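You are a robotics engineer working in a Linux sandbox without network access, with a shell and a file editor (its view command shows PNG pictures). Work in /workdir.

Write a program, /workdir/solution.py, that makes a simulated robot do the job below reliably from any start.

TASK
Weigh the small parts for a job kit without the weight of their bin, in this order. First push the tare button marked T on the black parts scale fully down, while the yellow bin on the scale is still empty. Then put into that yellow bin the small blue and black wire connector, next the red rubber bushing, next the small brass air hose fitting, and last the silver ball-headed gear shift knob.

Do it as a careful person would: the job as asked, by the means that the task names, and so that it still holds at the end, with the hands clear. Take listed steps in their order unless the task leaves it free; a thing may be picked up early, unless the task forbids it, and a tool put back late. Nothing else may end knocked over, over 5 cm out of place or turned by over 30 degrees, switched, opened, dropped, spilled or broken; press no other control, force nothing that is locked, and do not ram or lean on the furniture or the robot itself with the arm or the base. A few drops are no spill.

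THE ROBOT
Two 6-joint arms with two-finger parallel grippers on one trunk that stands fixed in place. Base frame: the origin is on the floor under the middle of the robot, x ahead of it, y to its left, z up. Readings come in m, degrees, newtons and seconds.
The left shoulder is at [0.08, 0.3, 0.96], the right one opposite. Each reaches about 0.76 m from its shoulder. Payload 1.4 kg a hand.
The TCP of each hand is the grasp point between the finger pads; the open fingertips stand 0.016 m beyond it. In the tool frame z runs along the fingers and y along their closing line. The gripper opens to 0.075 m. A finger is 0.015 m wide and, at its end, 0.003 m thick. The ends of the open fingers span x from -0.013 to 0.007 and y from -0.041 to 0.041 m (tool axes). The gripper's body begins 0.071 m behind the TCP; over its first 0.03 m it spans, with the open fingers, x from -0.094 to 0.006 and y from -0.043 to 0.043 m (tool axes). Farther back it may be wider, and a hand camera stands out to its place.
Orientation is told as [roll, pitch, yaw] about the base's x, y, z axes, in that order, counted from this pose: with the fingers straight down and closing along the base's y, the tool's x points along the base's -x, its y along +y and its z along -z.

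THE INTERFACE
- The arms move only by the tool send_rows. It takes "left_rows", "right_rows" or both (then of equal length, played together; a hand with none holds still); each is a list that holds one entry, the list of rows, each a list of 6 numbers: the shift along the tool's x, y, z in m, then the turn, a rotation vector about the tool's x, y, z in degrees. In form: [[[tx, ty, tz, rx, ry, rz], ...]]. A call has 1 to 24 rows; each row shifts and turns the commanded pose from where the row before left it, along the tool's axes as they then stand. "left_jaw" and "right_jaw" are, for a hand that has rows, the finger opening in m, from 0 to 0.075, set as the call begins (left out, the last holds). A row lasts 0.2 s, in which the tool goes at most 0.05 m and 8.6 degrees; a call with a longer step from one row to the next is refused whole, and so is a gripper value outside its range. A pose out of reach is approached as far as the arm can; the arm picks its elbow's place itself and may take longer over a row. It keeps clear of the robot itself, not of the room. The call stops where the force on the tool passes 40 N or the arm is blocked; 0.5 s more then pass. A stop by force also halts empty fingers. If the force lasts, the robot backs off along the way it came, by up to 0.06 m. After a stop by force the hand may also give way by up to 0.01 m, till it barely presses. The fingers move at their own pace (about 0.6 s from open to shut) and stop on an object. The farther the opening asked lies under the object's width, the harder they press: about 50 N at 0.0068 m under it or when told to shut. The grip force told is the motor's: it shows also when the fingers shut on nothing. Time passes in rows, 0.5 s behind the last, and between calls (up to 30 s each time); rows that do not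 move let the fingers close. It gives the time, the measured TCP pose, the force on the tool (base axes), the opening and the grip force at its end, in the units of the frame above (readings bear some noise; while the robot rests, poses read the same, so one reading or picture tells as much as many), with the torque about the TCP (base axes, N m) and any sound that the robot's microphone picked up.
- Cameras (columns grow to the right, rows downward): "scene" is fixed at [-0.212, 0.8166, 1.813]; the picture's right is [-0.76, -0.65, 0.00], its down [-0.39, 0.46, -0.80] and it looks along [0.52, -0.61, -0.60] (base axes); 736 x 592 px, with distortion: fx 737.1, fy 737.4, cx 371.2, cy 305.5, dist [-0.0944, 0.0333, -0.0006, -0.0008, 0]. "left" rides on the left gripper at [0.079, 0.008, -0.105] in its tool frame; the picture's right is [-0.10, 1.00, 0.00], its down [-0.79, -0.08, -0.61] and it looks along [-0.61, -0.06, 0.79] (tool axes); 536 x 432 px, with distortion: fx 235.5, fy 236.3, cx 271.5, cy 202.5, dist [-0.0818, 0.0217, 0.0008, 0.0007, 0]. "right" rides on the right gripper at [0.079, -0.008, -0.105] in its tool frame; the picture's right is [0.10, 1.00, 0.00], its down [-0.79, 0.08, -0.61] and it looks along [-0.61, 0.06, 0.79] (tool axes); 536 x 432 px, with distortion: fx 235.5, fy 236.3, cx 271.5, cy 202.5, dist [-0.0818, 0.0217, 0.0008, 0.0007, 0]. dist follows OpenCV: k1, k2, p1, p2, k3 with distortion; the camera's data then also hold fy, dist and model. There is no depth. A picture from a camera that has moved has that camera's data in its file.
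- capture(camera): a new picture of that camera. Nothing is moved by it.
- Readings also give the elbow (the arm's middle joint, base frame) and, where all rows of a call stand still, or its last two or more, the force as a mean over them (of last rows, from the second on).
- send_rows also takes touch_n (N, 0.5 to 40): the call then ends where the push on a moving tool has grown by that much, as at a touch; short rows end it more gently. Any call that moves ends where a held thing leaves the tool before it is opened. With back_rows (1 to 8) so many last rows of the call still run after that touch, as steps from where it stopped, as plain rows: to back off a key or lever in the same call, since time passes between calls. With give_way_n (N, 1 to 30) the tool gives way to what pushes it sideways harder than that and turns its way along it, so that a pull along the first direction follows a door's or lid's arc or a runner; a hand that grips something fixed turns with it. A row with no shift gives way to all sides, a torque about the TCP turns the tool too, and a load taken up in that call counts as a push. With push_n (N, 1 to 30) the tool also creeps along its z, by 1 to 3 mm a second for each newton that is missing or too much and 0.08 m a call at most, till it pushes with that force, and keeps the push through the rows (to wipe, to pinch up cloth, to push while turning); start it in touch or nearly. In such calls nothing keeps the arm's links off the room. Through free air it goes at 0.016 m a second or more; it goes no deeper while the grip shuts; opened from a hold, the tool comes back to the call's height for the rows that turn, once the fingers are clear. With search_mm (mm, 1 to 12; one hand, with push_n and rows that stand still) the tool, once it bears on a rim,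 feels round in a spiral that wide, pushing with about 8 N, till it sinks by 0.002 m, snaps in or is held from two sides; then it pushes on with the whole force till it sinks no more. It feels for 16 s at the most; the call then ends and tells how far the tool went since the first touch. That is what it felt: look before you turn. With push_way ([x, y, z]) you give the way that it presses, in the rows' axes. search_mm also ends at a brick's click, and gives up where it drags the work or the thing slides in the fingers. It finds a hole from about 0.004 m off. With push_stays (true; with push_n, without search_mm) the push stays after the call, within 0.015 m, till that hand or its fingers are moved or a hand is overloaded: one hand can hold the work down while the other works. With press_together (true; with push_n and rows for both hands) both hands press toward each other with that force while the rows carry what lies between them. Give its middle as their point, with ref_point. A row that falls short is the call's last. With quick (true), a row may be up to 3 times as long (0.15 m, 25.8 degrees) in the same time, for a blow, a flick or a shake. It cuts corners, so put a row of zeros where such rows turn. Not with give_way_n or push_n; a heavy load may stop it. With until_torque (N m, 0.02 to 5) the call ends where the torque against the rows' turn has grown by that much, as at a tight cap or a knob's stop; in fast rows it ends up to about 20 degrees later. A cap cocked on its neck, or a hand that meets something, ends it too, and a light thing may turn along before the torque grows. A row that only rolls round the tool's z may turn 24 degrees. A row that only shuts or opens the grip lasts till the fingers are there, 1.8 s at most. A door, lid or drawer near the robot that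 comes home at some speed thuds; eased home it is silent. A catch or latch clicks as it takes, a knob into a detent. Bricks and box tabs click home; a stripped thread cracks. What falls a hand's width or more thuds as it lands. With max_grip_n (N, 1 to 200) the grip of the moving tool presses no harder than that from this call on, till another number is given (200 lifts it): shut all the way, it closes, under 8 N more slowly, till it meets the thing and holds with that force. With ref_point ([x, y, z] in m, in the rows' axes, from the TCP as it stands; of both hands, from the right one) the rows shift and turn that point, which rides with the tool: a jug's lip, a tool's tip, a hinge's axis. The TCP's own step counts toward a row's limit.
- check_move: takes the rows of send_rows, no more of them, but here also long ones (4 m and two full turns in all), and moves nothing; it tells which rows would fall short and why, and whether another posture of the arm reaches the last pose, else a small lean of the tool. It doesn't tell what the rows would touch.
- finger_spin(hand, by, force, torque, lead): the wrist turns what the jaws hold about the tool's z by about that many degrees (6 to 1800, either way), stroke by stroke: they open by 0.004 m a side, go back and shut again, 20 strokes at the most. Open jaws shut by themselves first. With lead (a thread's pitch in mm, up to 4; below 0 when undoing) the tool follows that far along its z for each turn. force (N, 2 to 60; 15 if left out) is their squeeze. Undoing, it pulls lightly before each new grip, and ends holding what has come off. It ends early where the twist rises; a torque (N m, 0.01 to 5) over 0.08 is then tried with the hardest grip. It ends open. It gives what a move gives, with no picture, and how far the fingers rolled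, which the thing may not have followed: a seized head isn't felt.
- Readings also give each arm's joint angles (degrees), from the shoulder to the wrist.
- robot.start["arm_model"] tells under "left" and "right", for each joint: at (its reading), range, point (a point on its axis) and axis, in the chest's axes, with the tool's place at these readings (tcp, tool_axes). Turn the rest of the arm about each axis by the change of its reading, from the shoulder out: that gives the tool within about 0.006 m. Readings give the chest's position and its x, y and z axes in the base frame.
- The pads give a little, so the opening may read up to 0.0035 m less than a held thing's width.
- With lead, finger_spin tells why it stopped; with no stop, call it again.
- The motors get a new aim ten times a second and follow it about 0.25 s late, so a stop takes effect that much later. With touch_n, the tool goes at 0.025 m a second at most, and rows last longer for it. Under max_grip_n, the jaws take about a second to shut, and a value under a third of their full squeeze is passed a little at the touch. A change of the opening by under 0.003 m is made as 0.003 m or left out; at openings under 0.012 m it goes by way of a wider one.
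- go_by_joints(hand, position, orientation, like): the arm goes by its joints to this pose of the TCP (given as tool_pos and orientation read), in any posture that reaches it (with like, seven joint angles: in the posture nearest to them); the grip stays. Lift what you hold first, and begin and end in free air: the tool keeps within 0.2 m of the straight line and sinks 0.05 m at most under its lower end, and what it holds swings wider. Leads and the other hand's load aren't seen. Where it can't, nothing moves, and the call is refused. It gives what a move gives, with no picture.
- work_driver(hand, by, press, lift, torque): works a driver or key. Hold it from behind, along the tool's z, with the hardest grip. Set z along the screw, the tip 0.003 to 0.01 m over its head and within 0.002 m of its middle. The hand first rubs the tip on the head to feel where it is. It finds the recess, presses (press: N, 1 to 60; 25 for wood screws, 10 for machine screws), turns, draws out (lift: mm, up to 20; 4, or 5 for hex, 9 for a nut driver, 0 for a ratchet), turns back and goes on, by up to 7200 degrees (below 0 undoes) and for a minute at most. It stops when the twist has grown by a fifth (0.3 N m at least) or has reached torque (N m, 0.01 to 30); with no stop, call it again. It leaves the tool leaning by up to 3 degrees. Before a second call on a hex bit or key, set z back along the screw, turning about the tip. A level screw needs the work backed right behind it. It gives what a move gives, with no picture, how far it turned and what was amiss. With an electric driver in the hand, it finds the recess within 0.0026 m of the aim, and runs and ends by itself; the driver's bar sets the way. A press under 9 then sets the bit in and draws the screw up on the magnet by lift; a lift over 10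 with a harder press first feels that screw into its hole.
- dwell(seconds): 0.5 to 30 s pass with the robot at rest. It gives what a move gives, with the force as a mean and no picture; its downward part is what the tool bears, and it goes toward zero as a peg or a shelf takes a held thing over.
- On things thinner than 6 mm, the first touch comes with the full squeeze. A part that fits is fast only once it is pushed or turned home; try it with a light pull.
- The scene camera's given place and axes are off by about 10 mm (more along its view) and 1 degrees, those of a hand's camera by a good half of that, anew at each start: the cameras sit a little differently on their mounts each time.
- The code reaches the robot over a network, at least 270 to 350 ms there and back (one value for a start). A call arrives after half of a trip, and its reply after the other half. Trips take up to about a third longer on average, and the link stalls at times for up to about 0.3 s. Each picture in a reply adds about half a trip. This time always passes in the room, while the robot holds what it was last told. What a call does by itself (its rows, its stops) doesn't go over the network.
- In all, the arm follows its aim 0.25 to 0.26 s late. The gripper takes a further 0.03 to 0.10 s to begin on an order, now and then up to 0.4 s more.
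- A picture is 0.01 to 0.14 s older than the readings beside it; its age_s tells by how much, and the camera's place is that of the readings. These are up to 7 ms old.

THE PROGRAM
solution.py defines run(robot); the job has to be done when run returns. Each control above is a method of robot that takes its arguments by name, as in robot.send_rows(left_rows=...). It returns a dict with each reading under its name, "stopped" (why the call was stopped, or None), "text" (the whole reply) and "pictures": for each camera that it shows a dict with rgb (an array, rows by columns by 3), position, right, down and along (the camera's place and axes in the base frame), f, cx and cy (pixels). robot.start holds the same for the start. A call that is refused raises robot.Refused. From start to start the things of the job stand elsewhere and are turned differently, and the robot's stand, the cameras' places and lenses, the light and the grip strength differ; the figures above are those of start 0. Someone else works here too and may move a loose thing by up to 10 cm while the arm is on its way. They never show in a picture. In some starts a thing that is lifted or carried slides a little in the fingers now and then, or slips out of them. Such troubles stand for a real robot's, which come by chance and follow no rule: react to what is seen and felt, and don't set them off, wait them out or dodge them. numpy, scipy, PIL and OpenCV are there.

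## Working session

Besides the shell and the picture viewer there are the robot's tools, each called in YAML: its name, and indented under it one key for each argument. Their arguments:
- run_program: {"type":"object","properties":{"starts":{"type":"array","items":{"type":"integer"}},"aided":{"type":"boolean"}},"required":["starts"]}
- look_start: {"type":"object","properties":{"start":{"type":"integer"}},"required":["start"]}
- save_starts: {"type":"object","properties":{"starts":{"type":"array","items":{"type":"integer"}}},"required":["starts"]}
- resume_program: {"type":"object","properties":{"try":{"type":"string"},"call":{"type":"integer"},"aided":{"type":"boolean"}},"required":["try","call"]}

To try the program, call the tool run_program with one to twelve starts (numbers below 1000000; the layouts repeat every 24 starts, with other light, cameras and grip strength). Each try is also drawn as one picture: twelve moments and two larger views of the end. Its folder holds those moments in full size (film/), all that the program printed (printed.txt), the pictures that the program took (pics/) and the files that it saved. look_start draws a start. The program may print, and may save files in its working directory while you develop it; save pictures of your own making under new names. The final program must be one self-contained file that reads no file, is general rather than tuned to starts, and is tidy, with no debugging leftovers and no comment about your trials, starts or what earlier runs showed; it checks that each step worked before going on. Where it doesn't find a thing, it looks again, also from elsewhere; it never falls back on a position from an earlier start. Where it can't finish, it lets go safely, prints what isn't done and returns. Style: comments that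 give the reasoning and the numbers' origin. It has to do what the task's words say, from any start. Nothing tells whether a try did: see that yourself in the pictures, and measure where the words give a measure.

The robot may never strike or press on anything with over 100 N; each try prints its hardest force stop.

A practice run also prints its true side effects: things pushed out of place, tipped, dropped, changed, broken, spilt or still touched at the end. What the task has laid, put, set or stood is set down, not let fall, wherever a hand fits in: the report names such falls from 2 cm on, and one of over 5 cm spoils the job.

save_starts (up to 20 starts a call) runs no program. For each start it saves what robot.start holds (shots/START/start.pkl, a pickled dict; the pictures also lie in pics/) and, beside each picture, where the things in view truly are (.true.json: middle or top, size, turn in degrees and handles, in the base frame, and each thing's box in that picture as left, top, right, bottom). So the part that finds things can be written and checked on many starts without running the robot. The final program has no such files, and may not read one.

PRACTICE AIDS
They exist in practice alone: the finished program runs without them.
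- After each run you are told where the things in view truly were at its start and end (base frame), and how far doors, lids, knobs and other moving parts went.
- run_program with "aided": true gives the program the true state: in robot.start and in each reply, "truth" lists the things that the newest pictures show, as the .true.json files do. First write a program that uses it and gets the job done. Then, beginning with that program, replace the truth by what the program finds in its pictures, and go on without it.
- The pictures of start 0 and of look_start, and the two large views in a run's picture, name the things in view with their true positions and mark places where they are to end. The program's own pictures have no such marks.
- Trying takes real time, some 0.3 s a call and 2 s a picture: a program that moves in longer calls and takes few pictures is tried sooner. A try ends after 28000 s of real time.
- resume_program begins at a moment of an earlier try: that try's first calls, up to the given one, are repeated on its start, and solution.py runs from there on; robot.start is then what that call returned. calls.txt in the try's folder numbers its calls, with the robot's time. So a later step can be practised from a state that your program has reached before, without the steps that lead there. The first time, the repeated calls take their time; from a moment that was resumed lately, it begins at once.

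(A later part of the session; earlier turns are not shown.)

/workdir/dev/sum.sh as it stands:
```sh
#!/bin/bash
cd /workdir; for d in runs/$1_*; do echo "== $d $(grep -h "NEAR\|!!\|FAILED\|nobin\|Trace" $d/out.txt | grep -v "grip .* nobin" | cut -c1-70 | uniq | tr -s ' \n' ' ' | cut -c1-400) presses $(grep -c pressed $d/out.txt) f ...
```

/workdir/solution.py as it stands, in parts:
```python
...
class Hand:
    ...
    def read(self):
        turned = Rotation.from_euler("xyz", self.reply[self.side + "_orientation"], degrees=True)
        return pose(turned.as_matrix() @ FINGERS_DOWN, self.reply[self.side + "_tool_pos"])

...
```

```bash
cd /workdir; cat src/80_job.py; cat dev/spy.py
```

```text
# -------------------------------------------------------------------- the job

class GivenUp(Exception):
    """A step has failed in every way that there is to do it."""


# A sighting may match this much less than a sure one and still be worth a look.
DOUBTFUL = 0.17
# Two sightings this close together are of the same thing, not moved since.
SAME_PLACE = 0.015
# "0 g" is 28 mm wide on the display, and each further digit adds 9 mm.
ZERO_WIDTH = 0.0325
# Pictures of one reading differ by up to 0.2, of two readings by 0.75 or more.
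NEW_READING = 0.45
# What is added to the match of a sighting in the bin, on the plate or on the
# bench, by what the scale tells. In the bin's yellow light all parts match less.
NOT_YET_MOVED = {BIN_FLOOR: -np.inf, PLATE: -0.1, BENCH: 0.0}
ON_THE_SCALE = {BIN_FLOOR: 0.12, PLATE: -0.1, BENCH: -0.3}
OFF_THE_SCALE = {BIN_FLOOR: -0.25, PLATE: -0.2, BENCH: 0.0}
ANYWHERE = {BIN_FLOOR: 0.0, PLATE: -0.1, BENCH: 0.0}
# Holds parts of a few dozen grams with much to spare, and only dents the rubber.
GRIP_FORCE = 30
# Setting down in the far end of the bin may leave a fall of up to 3 cm itself,
# so a part that slips from no higher is not taken up again.
HARMLESS_FALL = 0.03
# In the bin's frame: its floor, the display with the button, and the strip that
# it hides from the robot.
BIN_TARGETS = grid(np.linspace(-0.04, 0.04, 5), np.linspace(-0.075, 0.075, 7), [0.012])
PANEL_TARGETS = grid([-0.12, -0.09], np.linspace(-0.07, 0.04, 5), [0.003])
BEHIND_TARGETS = grid([0.07, 0.10, 0.13], np.linspace(-0.12, 0.12, 7), [0.0])


def apart(kind, first, second):
    return np.linalg.norm(out_of(first, kind.pivot) - out_of(second, kind.pivot))


class Job:
    """The steps of the job and what is known of the bench meanwhile."""

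    def __init__(self, robot):
        self.hands = [Hand(robot, side) for side in ("left", "right")]
        self.bin_frame = None
        self.places = {}  # kind: its frame where it was last known to be
        self.pictures = {}  # kind: the picture that showed it there
        self.failures = []  # (kind, frame) where a grasp came to nothing
        self.odds = NOT_YET_MOVED  # for the part whose turn it is
        self.panel = None  # the display without that part
        self.clear_spots = np.zeros((0, 3))  # where parts have surely lain
        self.ledges = []  # where something has been felt to overhang

    def terrain(self):
        return Terrain(self.bin_frame, self.places.items(), self.clear_spots, self.ledges)

    def nearest_first(self, spot):
        return sorted(self.hands, key=lambda hand: np.linalg.norm(hand.chain.root - spot))

    def park(self, hand):
        if np.abs(hand.command - hand.lookout(0)).max() > 0.01:
            hand.travel(hand.lookout(0), self.terrain(), jaw=FULLY_OPEN)

    def move(self, hand, goal, hover=0.0, jaw=None):
        """Travel to a read pose, once the other hand is out of the way."""
        self.park(self.hands[hand is self.hands[0]])
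        return hand.travel(goal, self.terrain(), hover, jaw)

    # ---- looking

    def get_ready(self):
        for hand in self.hands:
            hand.calibrate()
        self.survey()

    def survey(self):
        """Locate the bin and take a first look at the parts that are not in it."""
        shots, old_frame = [], self.bin_frame
        for inwards in ([22, 0], [35, 10, 0]):
            for hand, inward in product(self.hands, inwards):
                hand.follow([hand.lookout(inward)])
                shots.append((hand, *hand.snapshot()))
            new_frame = locate_bin(shots)
            if new_frame is not None:
                break
        else:
            raise GivenUp("the yellow bin was not found")
        # If the bin has been moved, its contents have gone with it.
        self.places = {kind: new_frame @ np.linalg.inv(old_frame) @ frame
                       for kind, frame in self.places.items() if self.lies_in_bin(kind)}
        self.bin_frame, self.pictures, self.odds = new_frame, {}, NOT_YET_MOVED
        for hand in self.hands:
            hand.filter, hand.terrain = PoseFilter(hand.chain, self.bin_frame), self.terrain()
        for hand, picture, read in shots:
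            hand.filter.correct(picture, read, hand.mount)
        # The knob goes first, since its stem may mirror the colour of brass.
        for kind in (KNOB, CONNECTOR, BUSHING, FITTING):
            if kind not in self.places:
                self.seek(kind, [picture for _, picture, _ in shots], enough=np.inf)

    def look_from(self, hand, goal):
        """A list with the picture from a read pose; empty if the way is barred."""
        try:
            self.move(hand, goal, jaw=FULLY_OPEN)
        except Interrupted:
            self.withdraw()
            return []
        return [hand.look()]

    def view(self, hand, targets):
        """A list with a picture of the target points from close by, if there is one."""
        tool = plan_view(hand, targets, self.terrain())
        return [] if tool is None else self.look_from(hand, hand.filter.to_read(tool))

    def view_scale(self, hand):
        """The same for the bin's floor with the display. If the bin is not where it
        was, it is sought anew."""
        targets = np.r_[BIN_TARGETS, PANEL_TARGETS]
        for each in self.hands:
            each.filter.doubt_bin()
        pictures = self.view(hand, out_of(self.bin_frame, targets))
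        if pictures and pictures[0].lacks_bin:
            self.withdraw()
            self.survey()
            pictures = self.view(hand, out_of(self.bin_frame, targets))
        return pictures

    def views(self, *regions):
        """Pictures, each taken only when asked for: of each region by the nearer
        hand, then from the lookouts, then of each region by the other hand."""
        for targets in regions:
            yield from self.view(self.nearest_first(targets.mean(0))[0], targets)
        for hand, inward in product(self.hands, [22, 0]):
            yield from self.look_from(hand, hand.lookout(inward))
        for targets in regions:
            yield from self.view(self.nearest_first(targets.mean(0))[1], targets)

    def credit(self, kind, sighting):
        """By how much a sighting is better than sure, given what else is known."""
        spot = out_of(sighting.frame, kind.pivot)
        level = float(support(self.bin_frame, spot))
        if not at_hand(self.bin_frame, spot):
            return -np.inf
        # A part that is let go in the bin may slide or roll some way.
        expected = kind in self.places and apart(kind, sighting.frame, self.places[kind]) < (
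            0.04 if level == BIN_FLOOR else SAME_PLACE)
        taken = any(np.linalg.norm(out_of(frame, other.body) - spot, axis=1).min() < 0.01
                    for other, frame in self.places.items() if other is not kind)
        failures = sum(other is kind and apart(kind, sighting.frame, frame) < SAME_PLACE
                       for other, frame in self.failures)
        return (sighting.match - kind.sure + self.odds[level] + DOUBTFUL * expected
                - 0.2 * taken - 0.08 * failures)

    def seek(self, kind, pictures, enough=0.0, doubt=DOUBTFUL):
        """Go through pictures until one shows the part well enough, and note the
        best sighting. Tells whether there was any worth noting."""
        best, most = None, -doubt
        for picture in pictures:
            for sighting in find_part(kind, picture, self.bin_frame):
                credit = self.credit(kind, sighting)
                if credit > most:
                    best, most = (sighting.frame, picture), credit
            if most >= enough:
                break
        if best is not None:
            self.places[kind], self.pictures[kind] = best
            if most >= 0:
                spot = out_of(best[0], kind.pivot)
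                elsewhere = np.linalg.norm(self.clear_spots - spot, axis=1) > SAME_PLACE
                self.clear_spots = np.r_[self.clear_spots[elsewhere], [spot]]
        return best is not None

    def search(self, kind, pictures=(), doubt=DOUBTFUL):
        """Seek a part in these pictures, where it was last known to be, and everywhere."""
        regions = [out_of(self.bin_frame, targets) for targets in (BIN_TARGETS, BEHIND_TARGETS)]
        if kind in self.places:
            steps = max(0.04, abs(kind.body - kind.pivot).max()) * np.arange(-1, 2)
            regions.insert(0, out_of(self.places[kind], kind.pivot) + grid(steps, steps, [0]))
        return self.seek(kind, chain(pictures, self.views(*regions)), doubt=doubt)

    def locate(self, kind):
        """Find a part's pose from two pictures, the second one from close by."""
        for _ in range(3):
            frame, picture = self.places.get(kind), self.pictures.get(kind)
            # Failing all else, even a faint likeness is worth a closer look.
            if not (self.search(kind) or self.search(kind, doubt=2 * DOUBTFUL)):
                raise GivenUp(f"the {kind.name} was not found")
            if picture is None or apart(kind, frame, self.places[kind]) > SAME_PLACE:
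                continue
            # A picture that cuts the part off would favour a pose that it shows whole.
            if picture.shows(picture.project(out_of(self.places[kind], kind.body))).all():
                self.places[kind] = fit_part(
                    kind, [picture, self.pictures[kind]],
                    out_of(self.places[kind], kind.pivot), self.bin_frame).frame
            return

    def read_panel(self, pictures=()):
        """The scale's button and display, from these pictures or else from new
        ones; None if they cannot be made out."""
        for picture in chain(pictures, self.views(out_of(self.bin_frame, PANEL_TARGETS))):
            panel = read_scale(picture, self.bin_frame)
            if panel is not None and panel.legible:
                return panel
        return None

    # ---- taring

    def press(self, hand, depth):
        """Aim the shut fingertips at a point so deep below the top of the button."""
        planned = button = self.panel.button
        tool = plan_press(hand, button, self.terrain())
        if tool is None:
            raise Interrupted("the button is out of reach")
        self.move(hand, hand.filter.to_read(tool), 0.06, jaw=0.0)
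        for height in (0.035, 0.015):
            picture = hand.look()
            panel = read_scale(picture, self.bin_frame)
            if panel is not None:
                tool, button = shifted(tool, panel.button - button), panel.button
            if np.linalg.norm(button - planned) > SAME_PLACE or picture.lacks_bin:
                raise Interrupted("the button is no longer where it was seen")
            hand.lower(tool, height)
        hand.lower(tool, 0.006)
        hand.follow([shifted(hand.command, -(0.006 + depth) * UP)], 0.004)

    def tare(self):
        """Push T down to its stop, until the display shows zero."""
        self.panel = self.read_panel()
        # The arm yields 1 mm for each 0.45 N, so aiming 18 mm below the button
        # presses with some 8 N; its stroke is only 2 mm.
        for rank, depth in [(0, 0.018), (0, 0.03), (1, 0.03), (0, 0.05)]:
            if self.panel is None:
                raise GivenUp("the scale's display and T button were not found")
            hand = self.nearest_first(self.panel.button)[rank]
            with suppress(Interrupted):
                self.press(hand, depth)
            hand.rise(0.05 + depth)
            picture = hand.look()
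            self.panel = self.read_panel(self.view_scale(hand) if picture.lacks_bin else [picture])
            if self.panel is not None and self.panel.text_width < ZERO_WIDTH:
                return
        raise GivenUp("the display does not go to zero")

    # ---- moving a part

    def choose_grasp(self, kind, failed):
        """The hand and the grasp for a part, or two Nones. The farther hand is asked
        only where the nearer one has no good way; a good one costs 3 to 9."""
        frame, plans = self.places[kind], []
        for hand in self.nearest_first(frame[:3, 3]):
            grasp = plan_transfer(hand, kind, frame, self.terrain(), failed)
            if grasp is not None:
                plans.append((hand, grasp))
                if grasp.price < 9:
                    break
        return min(plans, key=lambda plan: plan[1].price, default=(None, None))

    def grip(self, hand, kind, grasp):
        """Close the jaws on a part. Tells its pose in the tool frame."""
        planned = frame = self.places[kind]
        tool = grasp.tool
        self.move(hand, hand.filter.to_read(tool), 0.06, jaw=grasp.opening)
        for height in (0.06, 0.025):
            hand.lower(tool, height)
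            picture, spot = hand.look(), out_of(frame, kind.pivot)
            if (picture.shows(picture.project(spot[None]))[0]
                    and not behind_bin(self.bin_frame, picture.frame[:3, 3], spot)):
                match, frame = aim_at(kind, picture, frame, self.bin_frame)
                if match < kind.sure - 0.3 or apart(kind, frame, planned) > 0.01:
                    raise Interrupted("the part is no longer where it was seen")
                tool = shifted(grasp.tool, frame[:3, 3] - planned[:3, 3])
        for height in (0.008, 0):
            hand.lower(tool, height)
        hand.set_jaws(0, max_grip_n=GRIP_FORCE)
        if hand.opening < THINNEST_HOLD:
            self.failures.append((kind, frame))
            raise Interrupted("the jaws shut on nothing")
        held = np.linalg.inv(hand.true) @ frame
        hand.cargo, hand.last_held_at = out_of(held, kind.body), hand.true
        return held

    def note_ledge(self, hand):
        """If the hand has been stopped farther out than the bin, something overhangs
        there; how far is not known, so the next try stays 18 mm short of this one."""
        x, y, z = hand.outline(hand.read).T
        front = np.where(z > UNDER_LEDGE, x, 0).argmax()
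        if x[front] - 0.018 > out_of(self.bin_frame, BIN_CORNERS)[:, 0].max():
            self.ledges.append((x[front] - 0.018, y[front]))

    def set_down(self, hand, tool, width):
        """Carry the held part to a true pose of the tool and let go there."""
        hand.rise(0.04)
        height = self.move(hand, hand.filter.to_read(tool), 0.04)
        if hand.look().lacks_bin and in_bin(self.bin_frame, tool[:3, 3]):
            raise Interrupted("the bin is no longer where it was seen")
        # Coming to rest a little early is no harm: the part then lies on another.
        with suppress(Interrupted):
            for share in (0.8, 0.5, 0.2, 0):
                hand.lower(tool, share * height)
        if not hand.holding or np.linalg.norm((hand.true - tool)[:3, 3]) > 0.02:
            raise Interrupted("the part has not arrived")
        hand.let_go(width + LET_GO)

    def carry(self, hand, kind, held, width):
        """Take a gripped part to the bin, or failing that back, and note where it
        should now lie. Tells from what height it slipped out, else 0."""
        taken_at = hand.true
        del self.places[kind], self.pictures[kind]
        release = plan_release(hand, kind, held, self.terrain(), width)
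        if release is not None:
            with suppress(Interrupted):
                self.set_down(hand, release.tool, width)
                self.places[kind] = shifted(release.tool @ held, -release.fall * UP)
                return 0.0
        if hand.holding:
            with suppress(Interrupted):
                self.set_down(hand, taken_at, width)
        x, y, z = spot = out_of(hand.last_held_at @ held, kind.pivot)
        level = support(self.bin_frame, spot)
        self.places[kind] = resting(kind, kind.rests[0], x, y, 0, level)
        hand.let_go(hand.opening + LET_GO * hand.holding)
        return z - level - kind.low_middle

    def trace(self, hand, kind):
        """Find where a part has ended, with the scale as a witness. Gives the panel."""
        pictures = self.view_scale(hand)
        panel = self.read_panel(pictures)
        self.odds = ANYWHERE
        if panel is not None and self.panel is not None:
            changed = text_change(self.panel, panel) > NEW_READING
            self.odds = ON_THE_SCALE if changed else OFF_THE_SCALE
        # A part that weighs but does not show lies under the others.
        if not self.search(kind, pictures) and self.odds is not ON_THE_SCALE:
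            raise GivenUp(f"the {kind.name} has been lost")
        return panel

    def lies_in_bin(self, kind):
        return kind in self.places and in_bin(self.bin_frame, out_of(self.places[kind], kind.pivot))

    def put_in(self, kind):
        """Set a part down in the bin, and see that it lies there. One that has
        fallen in is taken up again and set down, if the hand can get at it."""
        self.odds, failed, fall, panel = NOT_YET_MOVED, [], 0.0, None
        for _ in range(7):
            self.locate(kind)
            hand, grasp = self.choose_grasp(kind, failed)
            if self.lies_in_bin(kind) and (grasp is None or len(failed) > 1):
                break
            if grasp is None:
                # What no hand can get at may well be something else.
                self.failures += 2 * [(kind, self.places[kind])]
                continue
            try:
                held = self.grip(hand, kind, grasp)
            except Interrupted as trouble:
                failed.append(grasp)
                if isinstance(trouble, Blocked):
                    self.note_ledge(hand)
                hand.let_go(grasp.opening)
                continue
            fall = self.carry(hand, kind, held, max(grasp.width, hand.opening))
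            panel = self.trace(hand, kind)
            if self.lies_in_bin(kind) and (fall < HARMLESS_FALL or kind not in self.pictures):
                break
            failed = failed + [grasp] if fall < HARMLESS_FALL else []
        if not self.lies_in_bin(kind):
            raise GivenUp(f"the {kind.name} could not be gripped and carried")
        if fall >= HARMLESS_FALL:
            print(f"The {kind.name} slipped and fell into the bin; it was not set down again.")
        self.panel = panel

    def withdraw(self):
        """Leave both hands open and clear of everything."""
        for hand in self.hands:
            if hand.filter is not None:
                with suppress(Interrupted):
                    self.park(hand)


def run(robot):
    job = Job(robot)
    steps = [("finding the bin", job.get_ready), ("taring the scale", job.tare)]
    steps += [(f"putting the {kind.name} in", partial(job.put_in, kind)) for kind in JOB_ORDER]
    try:
        while steps:
            steps[0][1]()
            del steps[0]
    except (GivenUp, Interrupted) as reason:
        print(f"Stopped, because {reason}. Not done: {', '.join(name for name, _ in steps)}.")
    job.withdraw()

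# ---- dev logging
import pickle,time,traceback
NAMES=dict(zip([k.name for k in JOB_ORDER],['wire connector','sway bar bushing','air fitting','shift knob']))
LOG=[]; TRUTH={}; _out=open('out.txt','w'); NOW={}
def log(*a): _out.write(' '.join(map(str,a))+'\n'); _out.flush()
def mm(v): return (np.asarray(v)*1000).round().astype(int).tolist()
class Spy:
    def __init__(s,r): s.r=r; s.start=r.start; s.Refused=r.Refused; TRUTH.update({t['name']:t for t in r.start.get('truth',[])})
    def send_rows(s,**k):
        o=s.r.send_rows(**k); NOW['t']=o['clock']
        if o['stopped'] or 'sound' in o['text'].lower(): log('   !! %.0f'%o['clock'],o['stopped'],[l for l in o['text'].split('\n') if 'sound' in l.lower()])
        return o
    def capture(s,**k):
        o=s.r.capture(**k); TRUTH.update({t['name']:t for t in o.get('truth',[])}); return o
def tpos(k,B):
    t=TRUTH.get(NAMES[k.name]); b=TRUTH.get('parts bin')
    if not t: return ''
    TB=flat_pose(*b['centre'][:2],PLATE,np.radians(b['yaw']-180))
    return 'truth %s yaw %d tilt %d'%(mm(into(TB,t['centre'])),t['yaw'],t['tilt'])
def desc(h,T):
    z=T[:3,2]; hd=np.degrees(np.arctan2(z[1],z[0])); tl=np.degrees(np.arccos(-z[2])); rl=np.degrees(turn_vector(hand_axes(hd,tl,0).T@T[:3,:3])[2])
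    R=h.filter.to_read(T); return '%s h%d t%d r%d room%d'%(h.side,hd,tl,rl,h.chain.room(R[:3,:3],R[:3,3]))
def pdesc(k,F,B): return '%s yaw %d tilt %d'%(mm(into(B,out_of(F,k.middle))),np.degrees(np.arctan2(F[1,0],F[0,0])),np.degrees(np.arccos(np.clip(F[2,2],-1,1))))
def keep(h,p,B):
    import sys
    f=sys._getframe(3); tag=f.f_code.co_name+' '+NOW.get('kind','')
    d=dict(p.__dict__); d['rgb']=cv2.imencode('.png',p.rgb)[1]; d['hidden']=cv2.imencode('.png',p.hidden)[1]; p.index=len(LOG)
    LOG.append(dict(tag=tag,side=h.side,pic=d,truth=dict(TRUTH),bin=B,mount=h.mount,opening=h.opening,cargo=h.cargo,state=h.filter.state.copy(),read=h.read)); log('   look',len(LOG)-1,h.side,tag,'nobin' if p.lacks_bin else '')
def wrap(owner,name):
    def deco(f):
        old=getattr(owner,name) if owner else globals()[name]
        def new(*a,**k): return f(old,*a,**k)
        setattr(owner,name,new) if owner else globals().__setitem__(name,new)
    return deco
@wrap(Hand,'look')
def _(old,h):
    p=old(h); keep(h,p,h.filter.bin_frame); return p
@wrap(Hand,'lower')
def _(old,h,G,z):
    try: old(h,G,z)
    finally:
        e=twist_between(h.read,h.raised(h.filter.to_read(G),z)); l=twist_between(h.read,h.command)
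        if z==0 or l[2]<-0.014: log('   lower',round(z,3),'err',mm(e[:3]),np.degrees(e[3:]).round().astype(int).tolist(),'lag',mm(l[:3]))
@wrap(Hand,'follow')
def _(old,h,path,*a,**k):
    if h.filter is not None:
        B=h.filter.bin_frame; sh=hand_points(max(h.opening,k.get('jaw') or 0),h.lens); P=np.concatenate([into(B,out_of(h.filter.true(T),sh)) for T in path])+[0,0,PLATE]
        def box(lo,hi): return np.linalg.norm(np.clip(np.maximum(lo-P,P-hi),0,None),axis=1).min()
        d=dict(rest=min(box([.09,.1,1.028],[.16,.18,1.038]),box([.09,.37,1.028],[.16,.45,1.038])),bottle=np.hypot(np.clip(np.hypot(P[:,0]+.021,P[:,1]-.473)-.037,0,None),np.clip(P[:,2]-1.155,0,None)).min(),compr=box([-.04,-.41,.9],[.18,-.30,1.037]))
        for n,v in d.items():
            if v<.015: log('   NEAR',n,mm(v))
    old(h,path,*a,**k)
@wrap(None,'fit_mount')
def _(old,*a):
    r=old(*a); log('mount %.2f'%r[1]); return r
@wrap(None,'locate_bin')
def _(old,shots):
    r=old(shots); NOW['shots']=shots; log('bin',r is not None and (mm(r[:2,3]),round(np.degrees(turn_vector(r[:3,:3])[2]),1)),TRUTH.get('parts bin',{}).get('centre')); return r
@wrap(Job,'credit')
def _(old,j,k,s):
    if 'shots' in NOW:
        for h,p,r in NOW.pop('shots'): keep(h,p,j.bin_frame)
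    c=old(j,k,s)
    if c>-0.17: log('     %s match %.2f credit %.2f'%(k.name[-7:],s.match,c),pdesc(k,s.frame,j.bin_frame))
    return c
@wrap(Job,'seek')
def _(old,j,k,*a,**kw):
    r=old(j,k,*a,**kw); log('  seek',k.name,r and pdesc(k,j.places[k],j.bin_frame),r and 'pic %d'%j.pictures[k].index,tpos(k,j.bin_frame)); return r
@wrap(Job,'locate')
def _(old,j,k):
    NOW['kind']=k.name.split()[1]; log('LOCATE',k.name,'clock',NOW.get('t')); old(j,k); log('  located',pdesc(k,j.places[k],j.bin_frame),tpos(k,j.bin_frame))
@wrap(None,'plan_transfer')
def _(old,h,k,*a):
    t=time.process_time(); g=old(h,k,*a); log('  plan',g and 'price %.1f w%d open%d %s'%(g.price,g.width*1000,g.opening*1000,desc(h,g.tool)),'cpu %.0f'%(time.process_time()-t))
    NOW.setdefault('plans',[]).append(dict(side=h.side,kind=k.name,frame=a[0],parts=[(o.name,f) for o,f in a[1].parts],clear=a[1].clear_spots,state=h.filter.state.copy(),mount=h.mount,bin=h.filter.bin_frame)); return g
@wrap(None,'aim_at')
def _(old,k,p,F,B):
    r=old(k,p,F,B); log('   aim %.2f'%r.match,mm(r.frame[:3,3]-F[:3,3])); return r
@wrap(None,'read_scale')
def _(old,p,B):
    r=old(p,B); log('   panel',r and (mm(into(B,r.button)),mm(r.text_width),bool(r.legible))); return r
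@wrap(Job,'press')
def _(old,j,h,d):
    old(j,h,d); log('  pressed',h.side,mm(out_of(h.true,FINGERTIP)-j.panel.button),h.reply[h.side+'_ft_force'])
@wrap(Job,'grip')
def _(old,j,h,k,g):
    try: r=old(j,h,k,g)
    except Interrupted as e: log('  GRIP FAILED',e); raise
    log('  gripped',h.opening,h.reply[h.side+'_finger_force']); NOW['held']=k,r; return r
@wrap(Job,'set_down')
def _(old,j,h,T,w):
    k,held=NOW['held']; log('  set down',desc(h,T),pdesc(k,T@held,j.bin_frame),'fall',mm(out_of(T@held,k.middle)[2]-BIN_FLOOR-k.low_middle))
    try: old(j,h,T,w)
    except Interrupted as e: log('  CARRY FAILED',e,'at',pdesc(k,h.true@held,j.bin_frame)); raise
@wrap(None,'text_change')
def _(old,a,b):
    r=old(a,b); log('   change %.2f'%r); return r
_run=run
def run(robot):
    try: _run(Spy(robot))
    except Exception: log(traceback.format_exc()); raise
    finally:
        log('END',NOW.get('t'),'bin',TRUTH.get('parts bin',{}).get('centre'),TRUTH.get('parts bin',{}).get('yaw')); pickle.dump(LOG,open('log.pkl','wb')); pickle.dump(NOW.get('plans'),open('plans.pkl','wb'))
```

```bash
cd /workdir; cat src/[0-9]*.py dev/spy.py > solution.py; python -c "import ast;ast.parse(open('solution.py').read())"; for s in 566308 83965 394116 62 300001 300010 300019 300032; do echo $s $((s%24)); done; ls runs | tail -3; df -h /workdir | tail -1
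```

```text
566308 4
83965 13
394116 12
62 14
300001 1
300010 10
300019 19
300032 8
023_start740178
023_start836070
023_start83965
/dev/vda        252G  4.1G   78G   5% /
```

run_program:
  starts: [566308,83965,394116,62,300019,300032]
  aided: true

```text
start 566308: the program ran to its end; ended at 307 s after 128 calls; force stops 0; side effects: none; picture: runs/024_start566308/film.png
truly, at the start (base frame, m): parts scale tare button middle [0.494, -0.065, 0.949], slid to -0.0 (shut 0.0, open 0.002); wire connector middle [0.498, -0.209, 0.947], turned 112.0 degrees; parts bin middle [0.598, -0.01, 0.986], turned 180.0 degrees; sway bar bushing middle [0.57, -0.223, 0.943], turned -150.0 degrees; air fitting middle [0.603, 0.263, 0.949], turned -17.0 degrees; shift knob middle [0.552, 0.138, 0.947], turned -170.0 degrees; wheel cleaner bottle middle [0.577, 0.463, 1.042], turned -120.0 degrees; onboard air compressor middle [0.67, -0.362, 0.984], turned -170.0 degrees; parts scale middle [0.58, -0.01, 0.939], turned -90.0 degrees; race number card middle [0.653, -0.042, 0.93], its own corners [[0.539, -0.094, 0.931], [0.735, -0.136, 0.93], [0.766, 0.01, 0.93], [0.571, 0.053, 0.93]], 100% lying open; shop vacuum switch middle [0.582, -0.025, 0.677], turned to -0.0 degrees (shut 0.0, open 50.0)
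truly, at the end (base frame, m): parts scale tare button middle [0.494, -0.065, 0.949], slid to -0.0 (shut 0.0, open 0.002); wire connector middle [0.627, -0.053, 0.968], turned 122.0 degrees; parts bin middle [0.599, -0.01, 0.985], turned -180.0 degrees; sway bar bushing middle [0.611, 0.013, 0.964], turned -127.0 degrees; air fitting middle [0.575, -0.032, 0.97], turned -36.0 degrees; shift knob middle [0.604, 0.043, 0.985], turned 113.0 degrees; wheel cleaner bottle middle [0.577, 0.463, 1.042], turned -120.0 degrees; onboard air compressor middle [0.67, -0.362, 0.984], turned -170.0 degrees; parts scale middle [0.58, -0.01, 0.939], turned -90.0 degrees; bench grinder switch middle [0.759, 0.265, 0.961], turned to -0.0 degrees (shut 0.0, open 50.0); sunglasses middle [0.745, -0.21, 0.95], turned -180.0 degrees; race number card middle [0.653, -0.042, 0.93], its own corners [[0.539, -0.094, 0.931], [0.735, -0.136, 0.93], [0.766, 0.01, 0.93], [0.571, 0.053, 0.93]], 100% lying open; bench grinder wire wheel middle [0.845, 0.4, 1.045], turned to 0.0 degrees (shut 0.0, open 360.0)
truly, parts that move: parts scale tare button slides from 0 (shut) to 2 (open) mm: -0 at the start, -0 to 2 on the way, -0 at the end; shop vacuum switch turns from 0 (shut) to 50 (open) degrees: -0 at the start, -0 to -0 on the way, -0 at the end; bench grinder switch turns from 0 (shut) to 50 (open) degrees: -0 at the start, -0 to -0 on the way, -0 at the end; bench grinder wire wheel turns from 0 (shut) to 360 (open) degrees: 0 at the start, 0 to 0 on the way, 0 at the end; bench vise jaw slides from 0 (shut) to 90 (open) mm: 30 at the start, 30 to 30 on the way, 30 at the end; bench grinder stone turns from 0 (shut) to 360 (open) degrees: 0 at the start, 0 to 0 on the way, 0 at the end

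start 83965: the program ran to its end; ended at 335 s after 136 calls; force stops 0; side effects: none; picture: runs/024_start83965/film.png
truly, at the start (base frame, m): parts scale tare button middle [0.494, -0.015, 0.949], slid to -0.0 (shut 0.0, open 0.002); wire connector middle [0.586, -0.102, 0.947], turned 12.0 degrees; parts bin middle [0.598, 0.04, 0.986], turned 180.0 degrees; sway bar bushing middle [0.562, -0.175, 0.943], turned -119.0 degrees; air fitting middle [0.479, 0.372, 0.949], turned -74.0 degrees; shift knob middle [0.6, 0.218, 0.947], turned 64.0 degrees; onboard air compressor middle [0.67, -0.312, 0.984], turned -170.0 degrees; wheel cleaner bottle middle [0.577, 0.513, 1.042], turned -120.0 degrees; parts scale middle [0.58, 0.04, 0.939], turned -90.0 degrees; shop vacuum switch middle [0.582, 0.025, 0.677], turned to -0.0 degrees (shut 0.0, open 50.0); vacuum floor nozzle middle [0.694, 0.218, 0.673], turned -90.0 degrees
truly, at the end (base frame, m): parts scale tare button middle [0.494, -0.015, 0.949], slid to -0.0 (shut 0.0, open 0.002); wire connector middle [0.606, 0.005, 0.968], turned -5.0 degrees; parts bin middle [0.599, 0.041, 0.985], turned -180.0 degrees; sway bar bushing middle [0.616, 0.058, 0.964], turned -98.0 degrees; air fitting middle [0.566, 0.051, 0.97], turned -86.0 degrees; shift knob middle [0.602, 0.089, 0.968], turned 38.0 degrees; onboard air compressor middle [0.67, -0.312, 0.984], turned -170.0 degrees; wheel cleaner bottle middle [0.577, 0.513, 1.042], turned -120.0 degrees; parts scale middle [0.58, 0.04, 0.939], turned -90.0 degrees; bench grinder switch middle [0.759, 0.315, 0.961], turned to -0.0 degrees (shut 0.0, open 50.0); sunglasses middle [0.745, -0.16, 0.95], turned -180.0 degrees; race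 number card middle [0.653, 0.008, 0.93], its own corners [[0.539, -0.044, 0.931], [0.735, -0.086, 0.93], [0.766, 0.06, 0.93], [0.571, 0.103, 0.93]], 100% lying open; compressor bracket middle [0.689, -0.594, 0.974], turned -165.0 degrees; bench grinder stone middle [0.845, 0.18, 1.045], turned to 0.0 degrees (shut 0.0, open 360.0)
truly, parts that move: parts scale tare button slides from 0 (shut) to 2 (open) mm: -0 at the start, -0 to 2 on the way, -0 at the end; shop vacuum switch turns from 0 (shut) to 50 (open) degrees: -0 at the start, -0 to -0 on the way, -0 at the end; bench grinder switch turns from 0 (shut) to 50 (open) degrees: -0 at the start, -0 to -0 on the way, -0 at the end; bench grinder stone turns from 0 (shut) to 360 (open) degrees: 0 at the start, 0 to 0 on the way, 0 at the end; bench grinder wire wheel turns from 0 (shut) to 360 (open) degrees: 0 at the start, 0 to 0 on the way, 0 at the end; bench vise jaw slides from 0 (shut) to 90 (open) mm: 30 at the start, 30 to 30 on the way, 30 at the end; bench vise screw handle turns from -1800 (shut) to 3600 (open) degrees: -0 at the start, -0 to -0 on the way, -0 at the end

start 394116: the program ran to its end; ended at 276 s after 119 calls; force stops 0; side effects: none; picture: runs/024_start394116/film.png
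truly, at the start (base frame, m): parts scale tare button middle [0.494, -0.115, 0.949], slid to -0.0 (shut 0.0, open 0.002); wire connector middle [0.497, -0.275, 0.947], turned -147.0 degrees; parts bin middle [0.598, -0.06, 0.986], turned 180.0 degrees; sway bar bushing middle [0.615, -0.271, 0.943], turned 118.0 degrees; air fitting middle [0.616, 0.131, 0.949], turned 89.0 degrees; shift knob middle [0.632, 0.069, 0.947], turned -166.0 degrees; wheel cleaner bottle middle [0.577, 0.413, 1.042], turned -120.0 degrees; parts scale middle [0.58, -0.06, 0.939], turned -90.0 degrees; onboard air compressor middle [0.67, -0.412, 0.984], turned -170.0 degrees; bench vise screw handle middle [0.411, 0.67, 0.94], turned to -0.0 degrees (shut -1800.0, open 3600.0); race number card middle [0.653, -0.092, 0.93], its own corners [[0.539, -0.144, 0.931], [0.735, -0.186, 0.93], [0.766, -0.04, 0.93], [0.571, 0.003, 0.93]], 100% lying open; shop vacuum switch middle [0.582, -0.075, 0.677], turned to -0.0 degrees (shut 0.0, open 50.0); bench vise jaw middle [0.5, 0.67, 1.014], slid to 0.03 (shut 0.0, open 0.09)
truly, at the end (base frame, m): parts scale tare button middle [0.494, -0.115, 0.949], slid to -0.0 (shut 0.0, open 0.002); wire connector middle [0.637, -0.11, 0.968], turned -94.0 degrees; parts bin middle [0.598, -0.06, 0.985], turned -180.0 degrees; sway bar bushing middle [0.605, -0.044, 0.964], turned 122.0 degrees; air fitting middle [0.616, 0.0, 0.97], turned 33.0 degrees; shift knob middle [0.596, -0.093, 0.968], turned -168.0 degrees; wheel cleaner bottle middle [0.577, 0.413, 1.042], turned -120.0 degrees; onboard air compressor middle [0.67, -0.412, 0.984], turned -170.0 degrees; parts scale middle [0.58, -0.06, 0.939], turned -90.0 degrees; race number card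 middle [0.653, -0.092, 0.93], its own corners [[0.539, -0.144, 0.931], [0.735, -0.186, 0.93], [0.766, -0.04, 0.93], [0.571, 0.003, 0.93]], 100% lying open; sunglasses middle [0.745, -0.26, 0.95], turned -180.0 degrees; bench grinder switch middle [0.759, 0.215, 0.961], turned to -0.0 degrees (shut 0.0, open 50.0); bench vise jaw middle [0.5, 0.67, 1.014], slid to 0.03 (shut 0.0, open 0.09); bench vise screw handle middle [0.411, 0.67, 0.94], turned to -0.0 degrees (shut -1800.0, open 3600.0); bench grinder wire wheel middle [0.845, 0.35, 1.045], turned to 0.0 degrees (shut 0.0, open 360.0)
truly, parts that move: parts scale tare button slides from 0 (shut) to 2 (open) mm: -0 at the start, -0 to 2 on the way, -0 at the end; bench vise screw handle turns from -1800 (shut) to 3600 (open) degrees: -0 at the start, -0 to -0 on the way, -0 at the end; shop vacuum switch turns from 0 (shut) to 50 (open) degrees: -0 at the start, -0 to -0 on the way, -0 at the end; bench vise jaw slides from 0 (shut) to 90 (open) mm: 30 at the start, 30 to 30 on the way, 30 at the end; bench grinder switch turns from 0 (shut) to 50 (open) degrees: -0 at the start, -0 to -0 on the way, -0 at the end; bench grinder wire wheel turns from 0 (shut) to 360 (open) degrees: 0 at the start, 0 to 0 on the way, 0 at the end; bench grinder stone turns from 0 (shut) to 360 (open) degrees: 0 at the start, 0 to 0 on the way, 0 at the end

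start 62: the program ran to its end; ended at 287 s after 121 calls; force stops 0; side effects: shift knob was let fall 2 cm into its place; picture: runs/024_start62/film.png
truly, at the start (base frame, m): parts scale tare button middle [0.494, -0.115, 0.949], slid to -0.0 (shut 0.0, open 0.002); wire connector middle [0.54, -0.215, 0.947], turned 116.0 degrees; parts bin middle [0.598, -0.06, 0.986], turned 180.0 degrees; sway bar bushing middle [0.626, -0.245, 0.943], turned 23.0 degrees; air fitting middle [0.586, 0.171, 0.949], turned 147.0 degrees; shift knob middle [0.509, 0.096, 0.947], turned 87.0 degrees; wheel cleaner bottle middle [0.577, 0.413, 1.042], turned -120.0 degrees; parts scale middle [0.58, -0.06, 0.939], turned -90.0 degrees; onboard air compressor middle [0.67, -0.412, 0.984], turned -170.0 degrees; bench vise screw handle middle [0.411, 0.67, 0.94], turned to -0.0 degrees (shut -1800.0, open 3600.0); race number card middle [0.653, -0.092, 0.93], its own corners [[0.539, -0.144, 0.931], [0.735, -0.186, 0.93], [0.766, -0.04, 0.93], [0.571, 0.002, 0.93]], 100% lying open; shop vacuum switch middle [0.582, -0.075, 0.677], turned to -0.0 degrees (shut 0.0, open 50.0); bench vise jaw middle [0.5, 0.67, 1.014], slid to 0.03 (shut 0.0, open 0.09); sunglasses middle [0.745, -0.26, 0.95], turned -180.0 degrees
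truly, at the end (base frame, m): parts scale tare button middle [0.494, -0.115, 0.949], slid to -0.0 (shut 0.0, open 0.002); wire connector middle [0.626, -0.103, 0.968], turned 109.0 degrees; parts bin middle [0.6, -0.058, 0.985], turned -179.0 degrees; sway bar bushing middle [0.615, -0.027, 0.964], turned 52.0 degrees; air fitting middle [0.612, 0.004, 0.97], turned 81.0 degrees; shift knob middle [0.569, -0.027, 0.966], turned 110.0 degrees; wheel cleaner bottle middle [0.577, 0.413, 1.042], turned -120.0 degrees; onboard air compressor middle [0.67, -0.412, 0.984], turned -170.0 degrees; parts scale middle [0.58, -0.06, 0.939], turned -90.0 degrees; race number card middle [0.653, -0.092, 0.93], its own corners [[0.539, -0.144, 0.931], [0.735, -0.186, 0.93], [0.766, -0.04, 0.93], [0.571, 0.002, 0.93]], 100% lying open; sunglasses middle [0.745, -0.26, 0.95], turned -180.0 degrees; bench grinder switch middle [0.759, 0.215, 0.961], turned to -0.0 degrees (shut 0.0, open 50.0); bench vise jaw middle [0.5, 0.67, 1.014], slid to 0.03 (shut 0.0, open 0.09); bench vise screw handle middle [0.411, 0.67, 0.94], turned to -0.0 degrees (shut -1800.0, open 3600.0); bench grinder wire wheel middle [0.845, 0.35, 1.045], turned to 0.0 degrees (shut 0.0, open 360.0)
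truly, parts that move: parts scale tare button slides from 0 (shut) to 2 (open) mm: -0 at the start, -0 to 2 on the way, -0 at the end; bench vise screw handle turns from -1800 (shut) to 3600 (open) degrees: -0 at the start, -0 to -0 on the way, -0 at the end; shop vacuum switch turns from 0 (shut) to 50 (open) degrees: -0 at the start, -0 to -0 on the way, -0 at the end; bench vise jaw slides from 0 (shut) to 90 (open) mm: 30 at the start, 30 to 30 on the way, 30 at the end; bench grinder switch turns from 0 (shut) to 50 (open) degrees: -0 at the start, -0 to -0 on the way, -0 at the end; bench grinder wire wheel turns from 0 (shut) to 360 (open) degrees: 0 at the start, 0 to 0 on the way, 0 at the end; bench grinder stone turns from 0 (shut) to 360 (open) degrees: 0 at the start, 0 to 0 on the way, 0 at the end

start 300019: the program ran to its end; ended at 324 s after 127 calls; force stops 0; side effects: none; picture: runs/024_start300019/film.png
truly, at the start (base frame, m): parts scale tare button middle [0.494, -0.015, 0.949], slid to -0.0 (shut 0.0, open 0.002); wire connector middle [0.491, -0.131, 0.947], turned 84.0 degrees; parts bin middle [0.598, 0.04, 0.986], turned 180.0 degrees; sway bar bushing middle [0.632, -0.194, 0.943], turned 164.0 degrees; air fitting middle [0.578, 0.257, 0.949], turned -33.0 degrees; shift knob middle [0.528, 0.19, 0.947], turned 36.0 degrees; onboard air compressor middle [0.67, -0.312, 0.984], turned -170.0 degrees; wheel cleaner bottle middle [0.577, 0.513, 1.042], turned -120.0 degrees; parts scale middle [0.58, 0.04, 0.939], turned -90.0 degrees; shop vacuum switch middle [0.582, 0.025, 0.677], turned to -0.0 degrees (shut 0.0, open 50.0); vacuum floor nozzle middle [0.694, 0.218, 0.673], turned -90.0 degrees
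truly, at the end (base frame, m): parts scale tare button middle [0.494, -0.015, 0.949], slid to -0.0 (shut 0.0, open 0.002); wire connector middle [0.617, -0.008, 0.968], turned 89.0 degrees; parts bin middle [0.598, 0.04, 0.985], turned -180.0 degrees; sway bar bushing middle [0.609, 0.071, 0.964], turned -171.0 degrees; air fitting middle [0.607, 0.047, 0.959], turned 72.0 degrees; shift knob middle [0.585, 0.093, 0.985], turned 145.0 degrees; onboard air compressor middle [0.67, -0.312, 0.984], turned -170.0 degrees; wheel cleaner bottle middle [0.577, 0.513, 1.042], turned -120.0 degrees; parts scale middle [0.58, 0.04, 0.939], turned -90.0 degrees; bench grinder switch middle [0.759, 0.315, 0.961], turned to -0.0 degrees (shut 0.0, open 50.0); sunglasses middle [0.745, -0.159, 0.95], turned 179.0 degrees; race number card middle [0.653, 0.008, 0.93], its own corners [[0.539, -0.044, 0.931], [0.735, -0.086, 0.93], [0.766, 0.06, 0.93], [0.571, 0.103, 0.93]], 100% lying open; compressor bracket middle [0.689, -0.594, 0.974], turned -165.0 degrees; bench grinder stone middle [0.845, 0.18, 1.045], turned to 0.0 degrees (shut 0.0, open 360.0)
truly, parts that move: parts scale tare button slides from 0 (shut) to 2 (open) mm: -0 at the start, -0 to 2 on the way, -0 at the end; shop vacuum switch turns from 0 (shut) to 50 (open) degrees: -0 at the start, -0 to -0 on the way, -0 at the end; bench grinder switch turns from 0 (shut) to 50 (open) degrees: -0 at the start, -0 to -0 on the way, -0 at the end; bench grinder stone turns from 0 (shut) to 360 (open) degrees: 0 at the start, 0 to 0 on the way, 0 at the end; bench grinder wire wheel turns from 0 (shut) to 360 (open) degrees: 0 at the start, 0 to 0 on the way, 0 at the end

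start 300032: the program ran to its end; ended at 266 s after 121 calls; force stops 0; side effects: none; picture: runs/024_start300032/film.png
truly, at the start (base frame, m): parts scale tare button middle [0.544, -0.015, 0.949], slid to -0.0 (shut 0.0, open 0.002); wire connector middle [0.555, -0.191, 0.947], turned 172.0 degrees; parts bin middle [0.648, 0.04, 0.986], turned 180.0 degrees; sway bar bushing middle [0.657, -0.19, 0.943], turned -54.0 degrees; air fitting middle [0.652, 0.342, 0.949], turned 43.0 degrees; shift knob middle [0.638, 0.183, 0.947], turned 46.0 degrees; onboard air compressor middle [0.72, -0.312, 0.984], turned -170.0 degrees; wheel cleaner bottle middle [0.627, 0.513, 1.042], turned -120.0 degrees; parts scale middle [0.63, 0.04, 0.939], turned -90.0 degrees; vacuum floor nozzle middle [0.744, 0.218, 0.673], turned -90.0 degrees; shop vacuum switch middle [0.632, 0.025, 0.677], turned to -0.0 degrees (shut 0.0, open 50.0); bench grinder switch middle [0.809, 0.315, 0.961], turned to -0.0 degrees (shut 0.0, open 50.0); race number card middle [0.703, 0.008, 0.93], its own corners [[0.589, -0.044, 0.931], [0.785, -0.086, 0.93], [0.816, 0.06, 0.93], [0.621, 0.103, 0.93]], 100% lying open; sunglasses middle [0.795, -0.16, 0.95], turned -180.0 degrees
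truly, at the end (base frame, m): parts scale tare button middle [0.544, -0.015, 0.949], slid to -0.0 (shut 0.0, open 0.002); wire connector middle [0.681, -0.011, 0.968], turned 96.0 degrees; parts bin middle [0.648, 0.041, 0.985], turned 180.0 degrees; sway bar bushing middle [0.659, 0.049, 0.964], turned -35.0 degrees; air fitting middle [0.678, 0.084, 0.97], turned -31.0 degrees; shift knob middle [0.637, 0.086, 0.982], turned 120.0 degrees; onboard air compressor middle [0.72, -0.312, 0.984], turned -170.0 degrees; wheel cleaner bottle middle [0.627, 0.513, 1.042], turned -120.0 degrees; parts scale middle [0.63, 0.04, 0.939], turned -90.0 degrees; bench grinder switch middle [0.809, 0.315, 0.961], turned to -0.0 degrees (shut 0.0, open 50.0); sunglasses middle [0.795, -0.16, 0.95], turned -180.0 degrees
truly, parts that move: parts scale tare button slides from 0 (shut) to 2 (open) mm: -0 at the start, -0 to 2 on the way, -0 at the end; shop vacuum switch turns from 0 (shut) to 50 (open) degrees: -0 at the start, -0 to -0 on the way, -0 at the end; bench grinder switch turns from 0 (shut) to 50 (open) degrees: -0 at the start, -0 to -0 on the way, -0 at the end; bench grinder stone turns from 0 (shut) to 360 (open) degrees: 0 at the start, 0 to 0 on the way, 0 at the end; bench grinder wire wheel turns from 0 (shut) to 360 (open) degrees: 0 at the start, 0 to 0 on the way, 0 at the end; bench vise jaw slides from 0 (shut) to 90 (open) mm: 30 at the start, 30 to 30 on the way, 30 at the end
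```

```bash
cd /workdir; dev/sum.sh 024; grep -v "look\|match" runs/024_start83965/out.txt | tail -50
```

```text
== runs/024_start300019  NEAR compr 6 NEAR compr 14 NEAR compr 13  presses 1 falls 13 8 10 21  END 324.0 bin [0.598, 0.04, 0.985] -180.0
== runs/024_start300032  NEAR compr 10  presses 1 falls 19 22 10 20  END 265.7 bin [0.648, 0.041, 0.985] 180.0
== runs/024_start394116  presses 1 falls 12 8 10 19  END 276.2 bin [0.598, -0.06, 0.985] -180.0
== runs/024_start566308  presses 1 falls 12 6 11 20  END 307.1 bin [0.599, -0.01, 0.985] -180.0
== runs/024_start62  presses 1 falls 8 6 11 20  END 287.3 bin [0.6, -0.058, 0.985] -179.0
== runs/024_start83965  presses 1 falls 9 9 9 14  END 335.2 bin [0.599, 0.041, 0.985] -180.0
   aim 0.81 [0, 1, 0]
   lower 0 err [0, 1, 1] [0, 0, 0] lag [1, -1, -7]
  gripped 0.0068 43.6
  set down right h0 t54 r0 room4 [5, -43, 24] yaw 6 tilt 6 fall 9
   lower 0.0 err [0, 0, 1] [0, 0, 0] lag [0, -1, -6]
   panel None
   panel ([-105, -56, 3], 40, True)
   change 2.25
  seek wire connector [8, -35, 19] yaw 0 tilt 0 pic 12 truth [7, -35, 20] yaw -5 tilt 0
LOCATE rubber bushing clock 131.5
  seek rubber bushing [-37, -217, -5] yaw -65 tilt 0 pic 14 truth [-37, -215, -5] yaw -119 tilt 0
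  located [-37, -216, -5] yaw -93 tilt 0 truth [-37, -215, -5] yaw -119 tilt 0
  plan price 5.3 w33 open57 right h-4 t48 r0 room64 cpu 5
   aim 0.92 [0, 0, -1]
   aim 0.88 [0, 0, 0]
   lower 0 err [0, -1, 0] [0, 0, 0] lag [2, 1, -2]
  gripped 0.0268 26.7
  set down right h30 t54 r20 room14 [18, 9, 25] yaw -71 tilt 17 fall 9
   lower 0.0 err [-1, -1, 4] [0, 0, 0] lag [-1, 2, -5]
   panel None
   panel ([-105, -56, 3], 40, True)
   change 1.65
  seek rubber bushing [14, 15, 20] yaw 149 tilt 96 pic 18 truth [17, 18, 17] yaw -98 tilt 0
LOCATE air fitting clock 207.3
  seek air fitting [-120, 332, 1] yaw -80 tilt 0 pic 20 truth [-120, 332, 1] yaw -74 tilt 0
  located [-119, 332, 1] yaw -80 tilt 0 truth [-120, 332, 1] yaw -74 tilt 0
  plan price 4.3 w11 open35 left h-8 t51 r4 room54 cpu 16
   aim 0.77 [1, 2, 1]
   aim 0.87 [0, 1, 1]
   lower 0 err [0, 1, -2] [0, 0, 0] lag [3, 0, -1]
  gripped 0.0118 24.6
  set down left h-45 t41 r-53 room18 [-15, 34, 24] yaw -67 tilt 43 fall 9
   lower 0.0 err [-1, 1, -1] [0, 0, 0] lag [1, -1, -3]
   panel ([-105, -54, 3], 40, True)
   change 0.91
  seek air fitting [-27, 21, 22] yaw -76 tilt 0 pic 24 truth [-27, 21, 22] yaw -76 tilt 0
LOCATE shift knob clock 272.9
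  seek shift knob [2, 178, -1] yaw 59 tilt 0 pic 25 truth [1, 178, -1] yaw 64 tilt 0
  located [3, 179, -1] yaw 60 tilt 0 truth [1, 178, -1] yaw 64 tilt 0
  plan price 5.4 w32 open56 left h11 t43 r2 room43 cpu 7
   aim 0.86 [0, 1, 1]
   aim 0.81 [0, 0, 0]
   lower 0 err [-1, 0, -3] [0, 0, 0] lag [0, -3, -7]
  gripped 0.033 28.4
  set down left h-36 t42 r-36 room20 [5, 55, 32] yaw 38 tilt 26 fall 14
   lower 0.0 err [1, 1, 0] [0, 0, 0] lag [2, -1, 0]
   panel ([-105, -55, 3], 48, True)
   change 2.73
  seek shift knob [5, 49, 20] yaw 34 tilt 0 pic 29 truth [3, 48, 20] yaw 38 tilt 0
END 335.2 bin [0.599, 0.041, 0.985] -180.0
```

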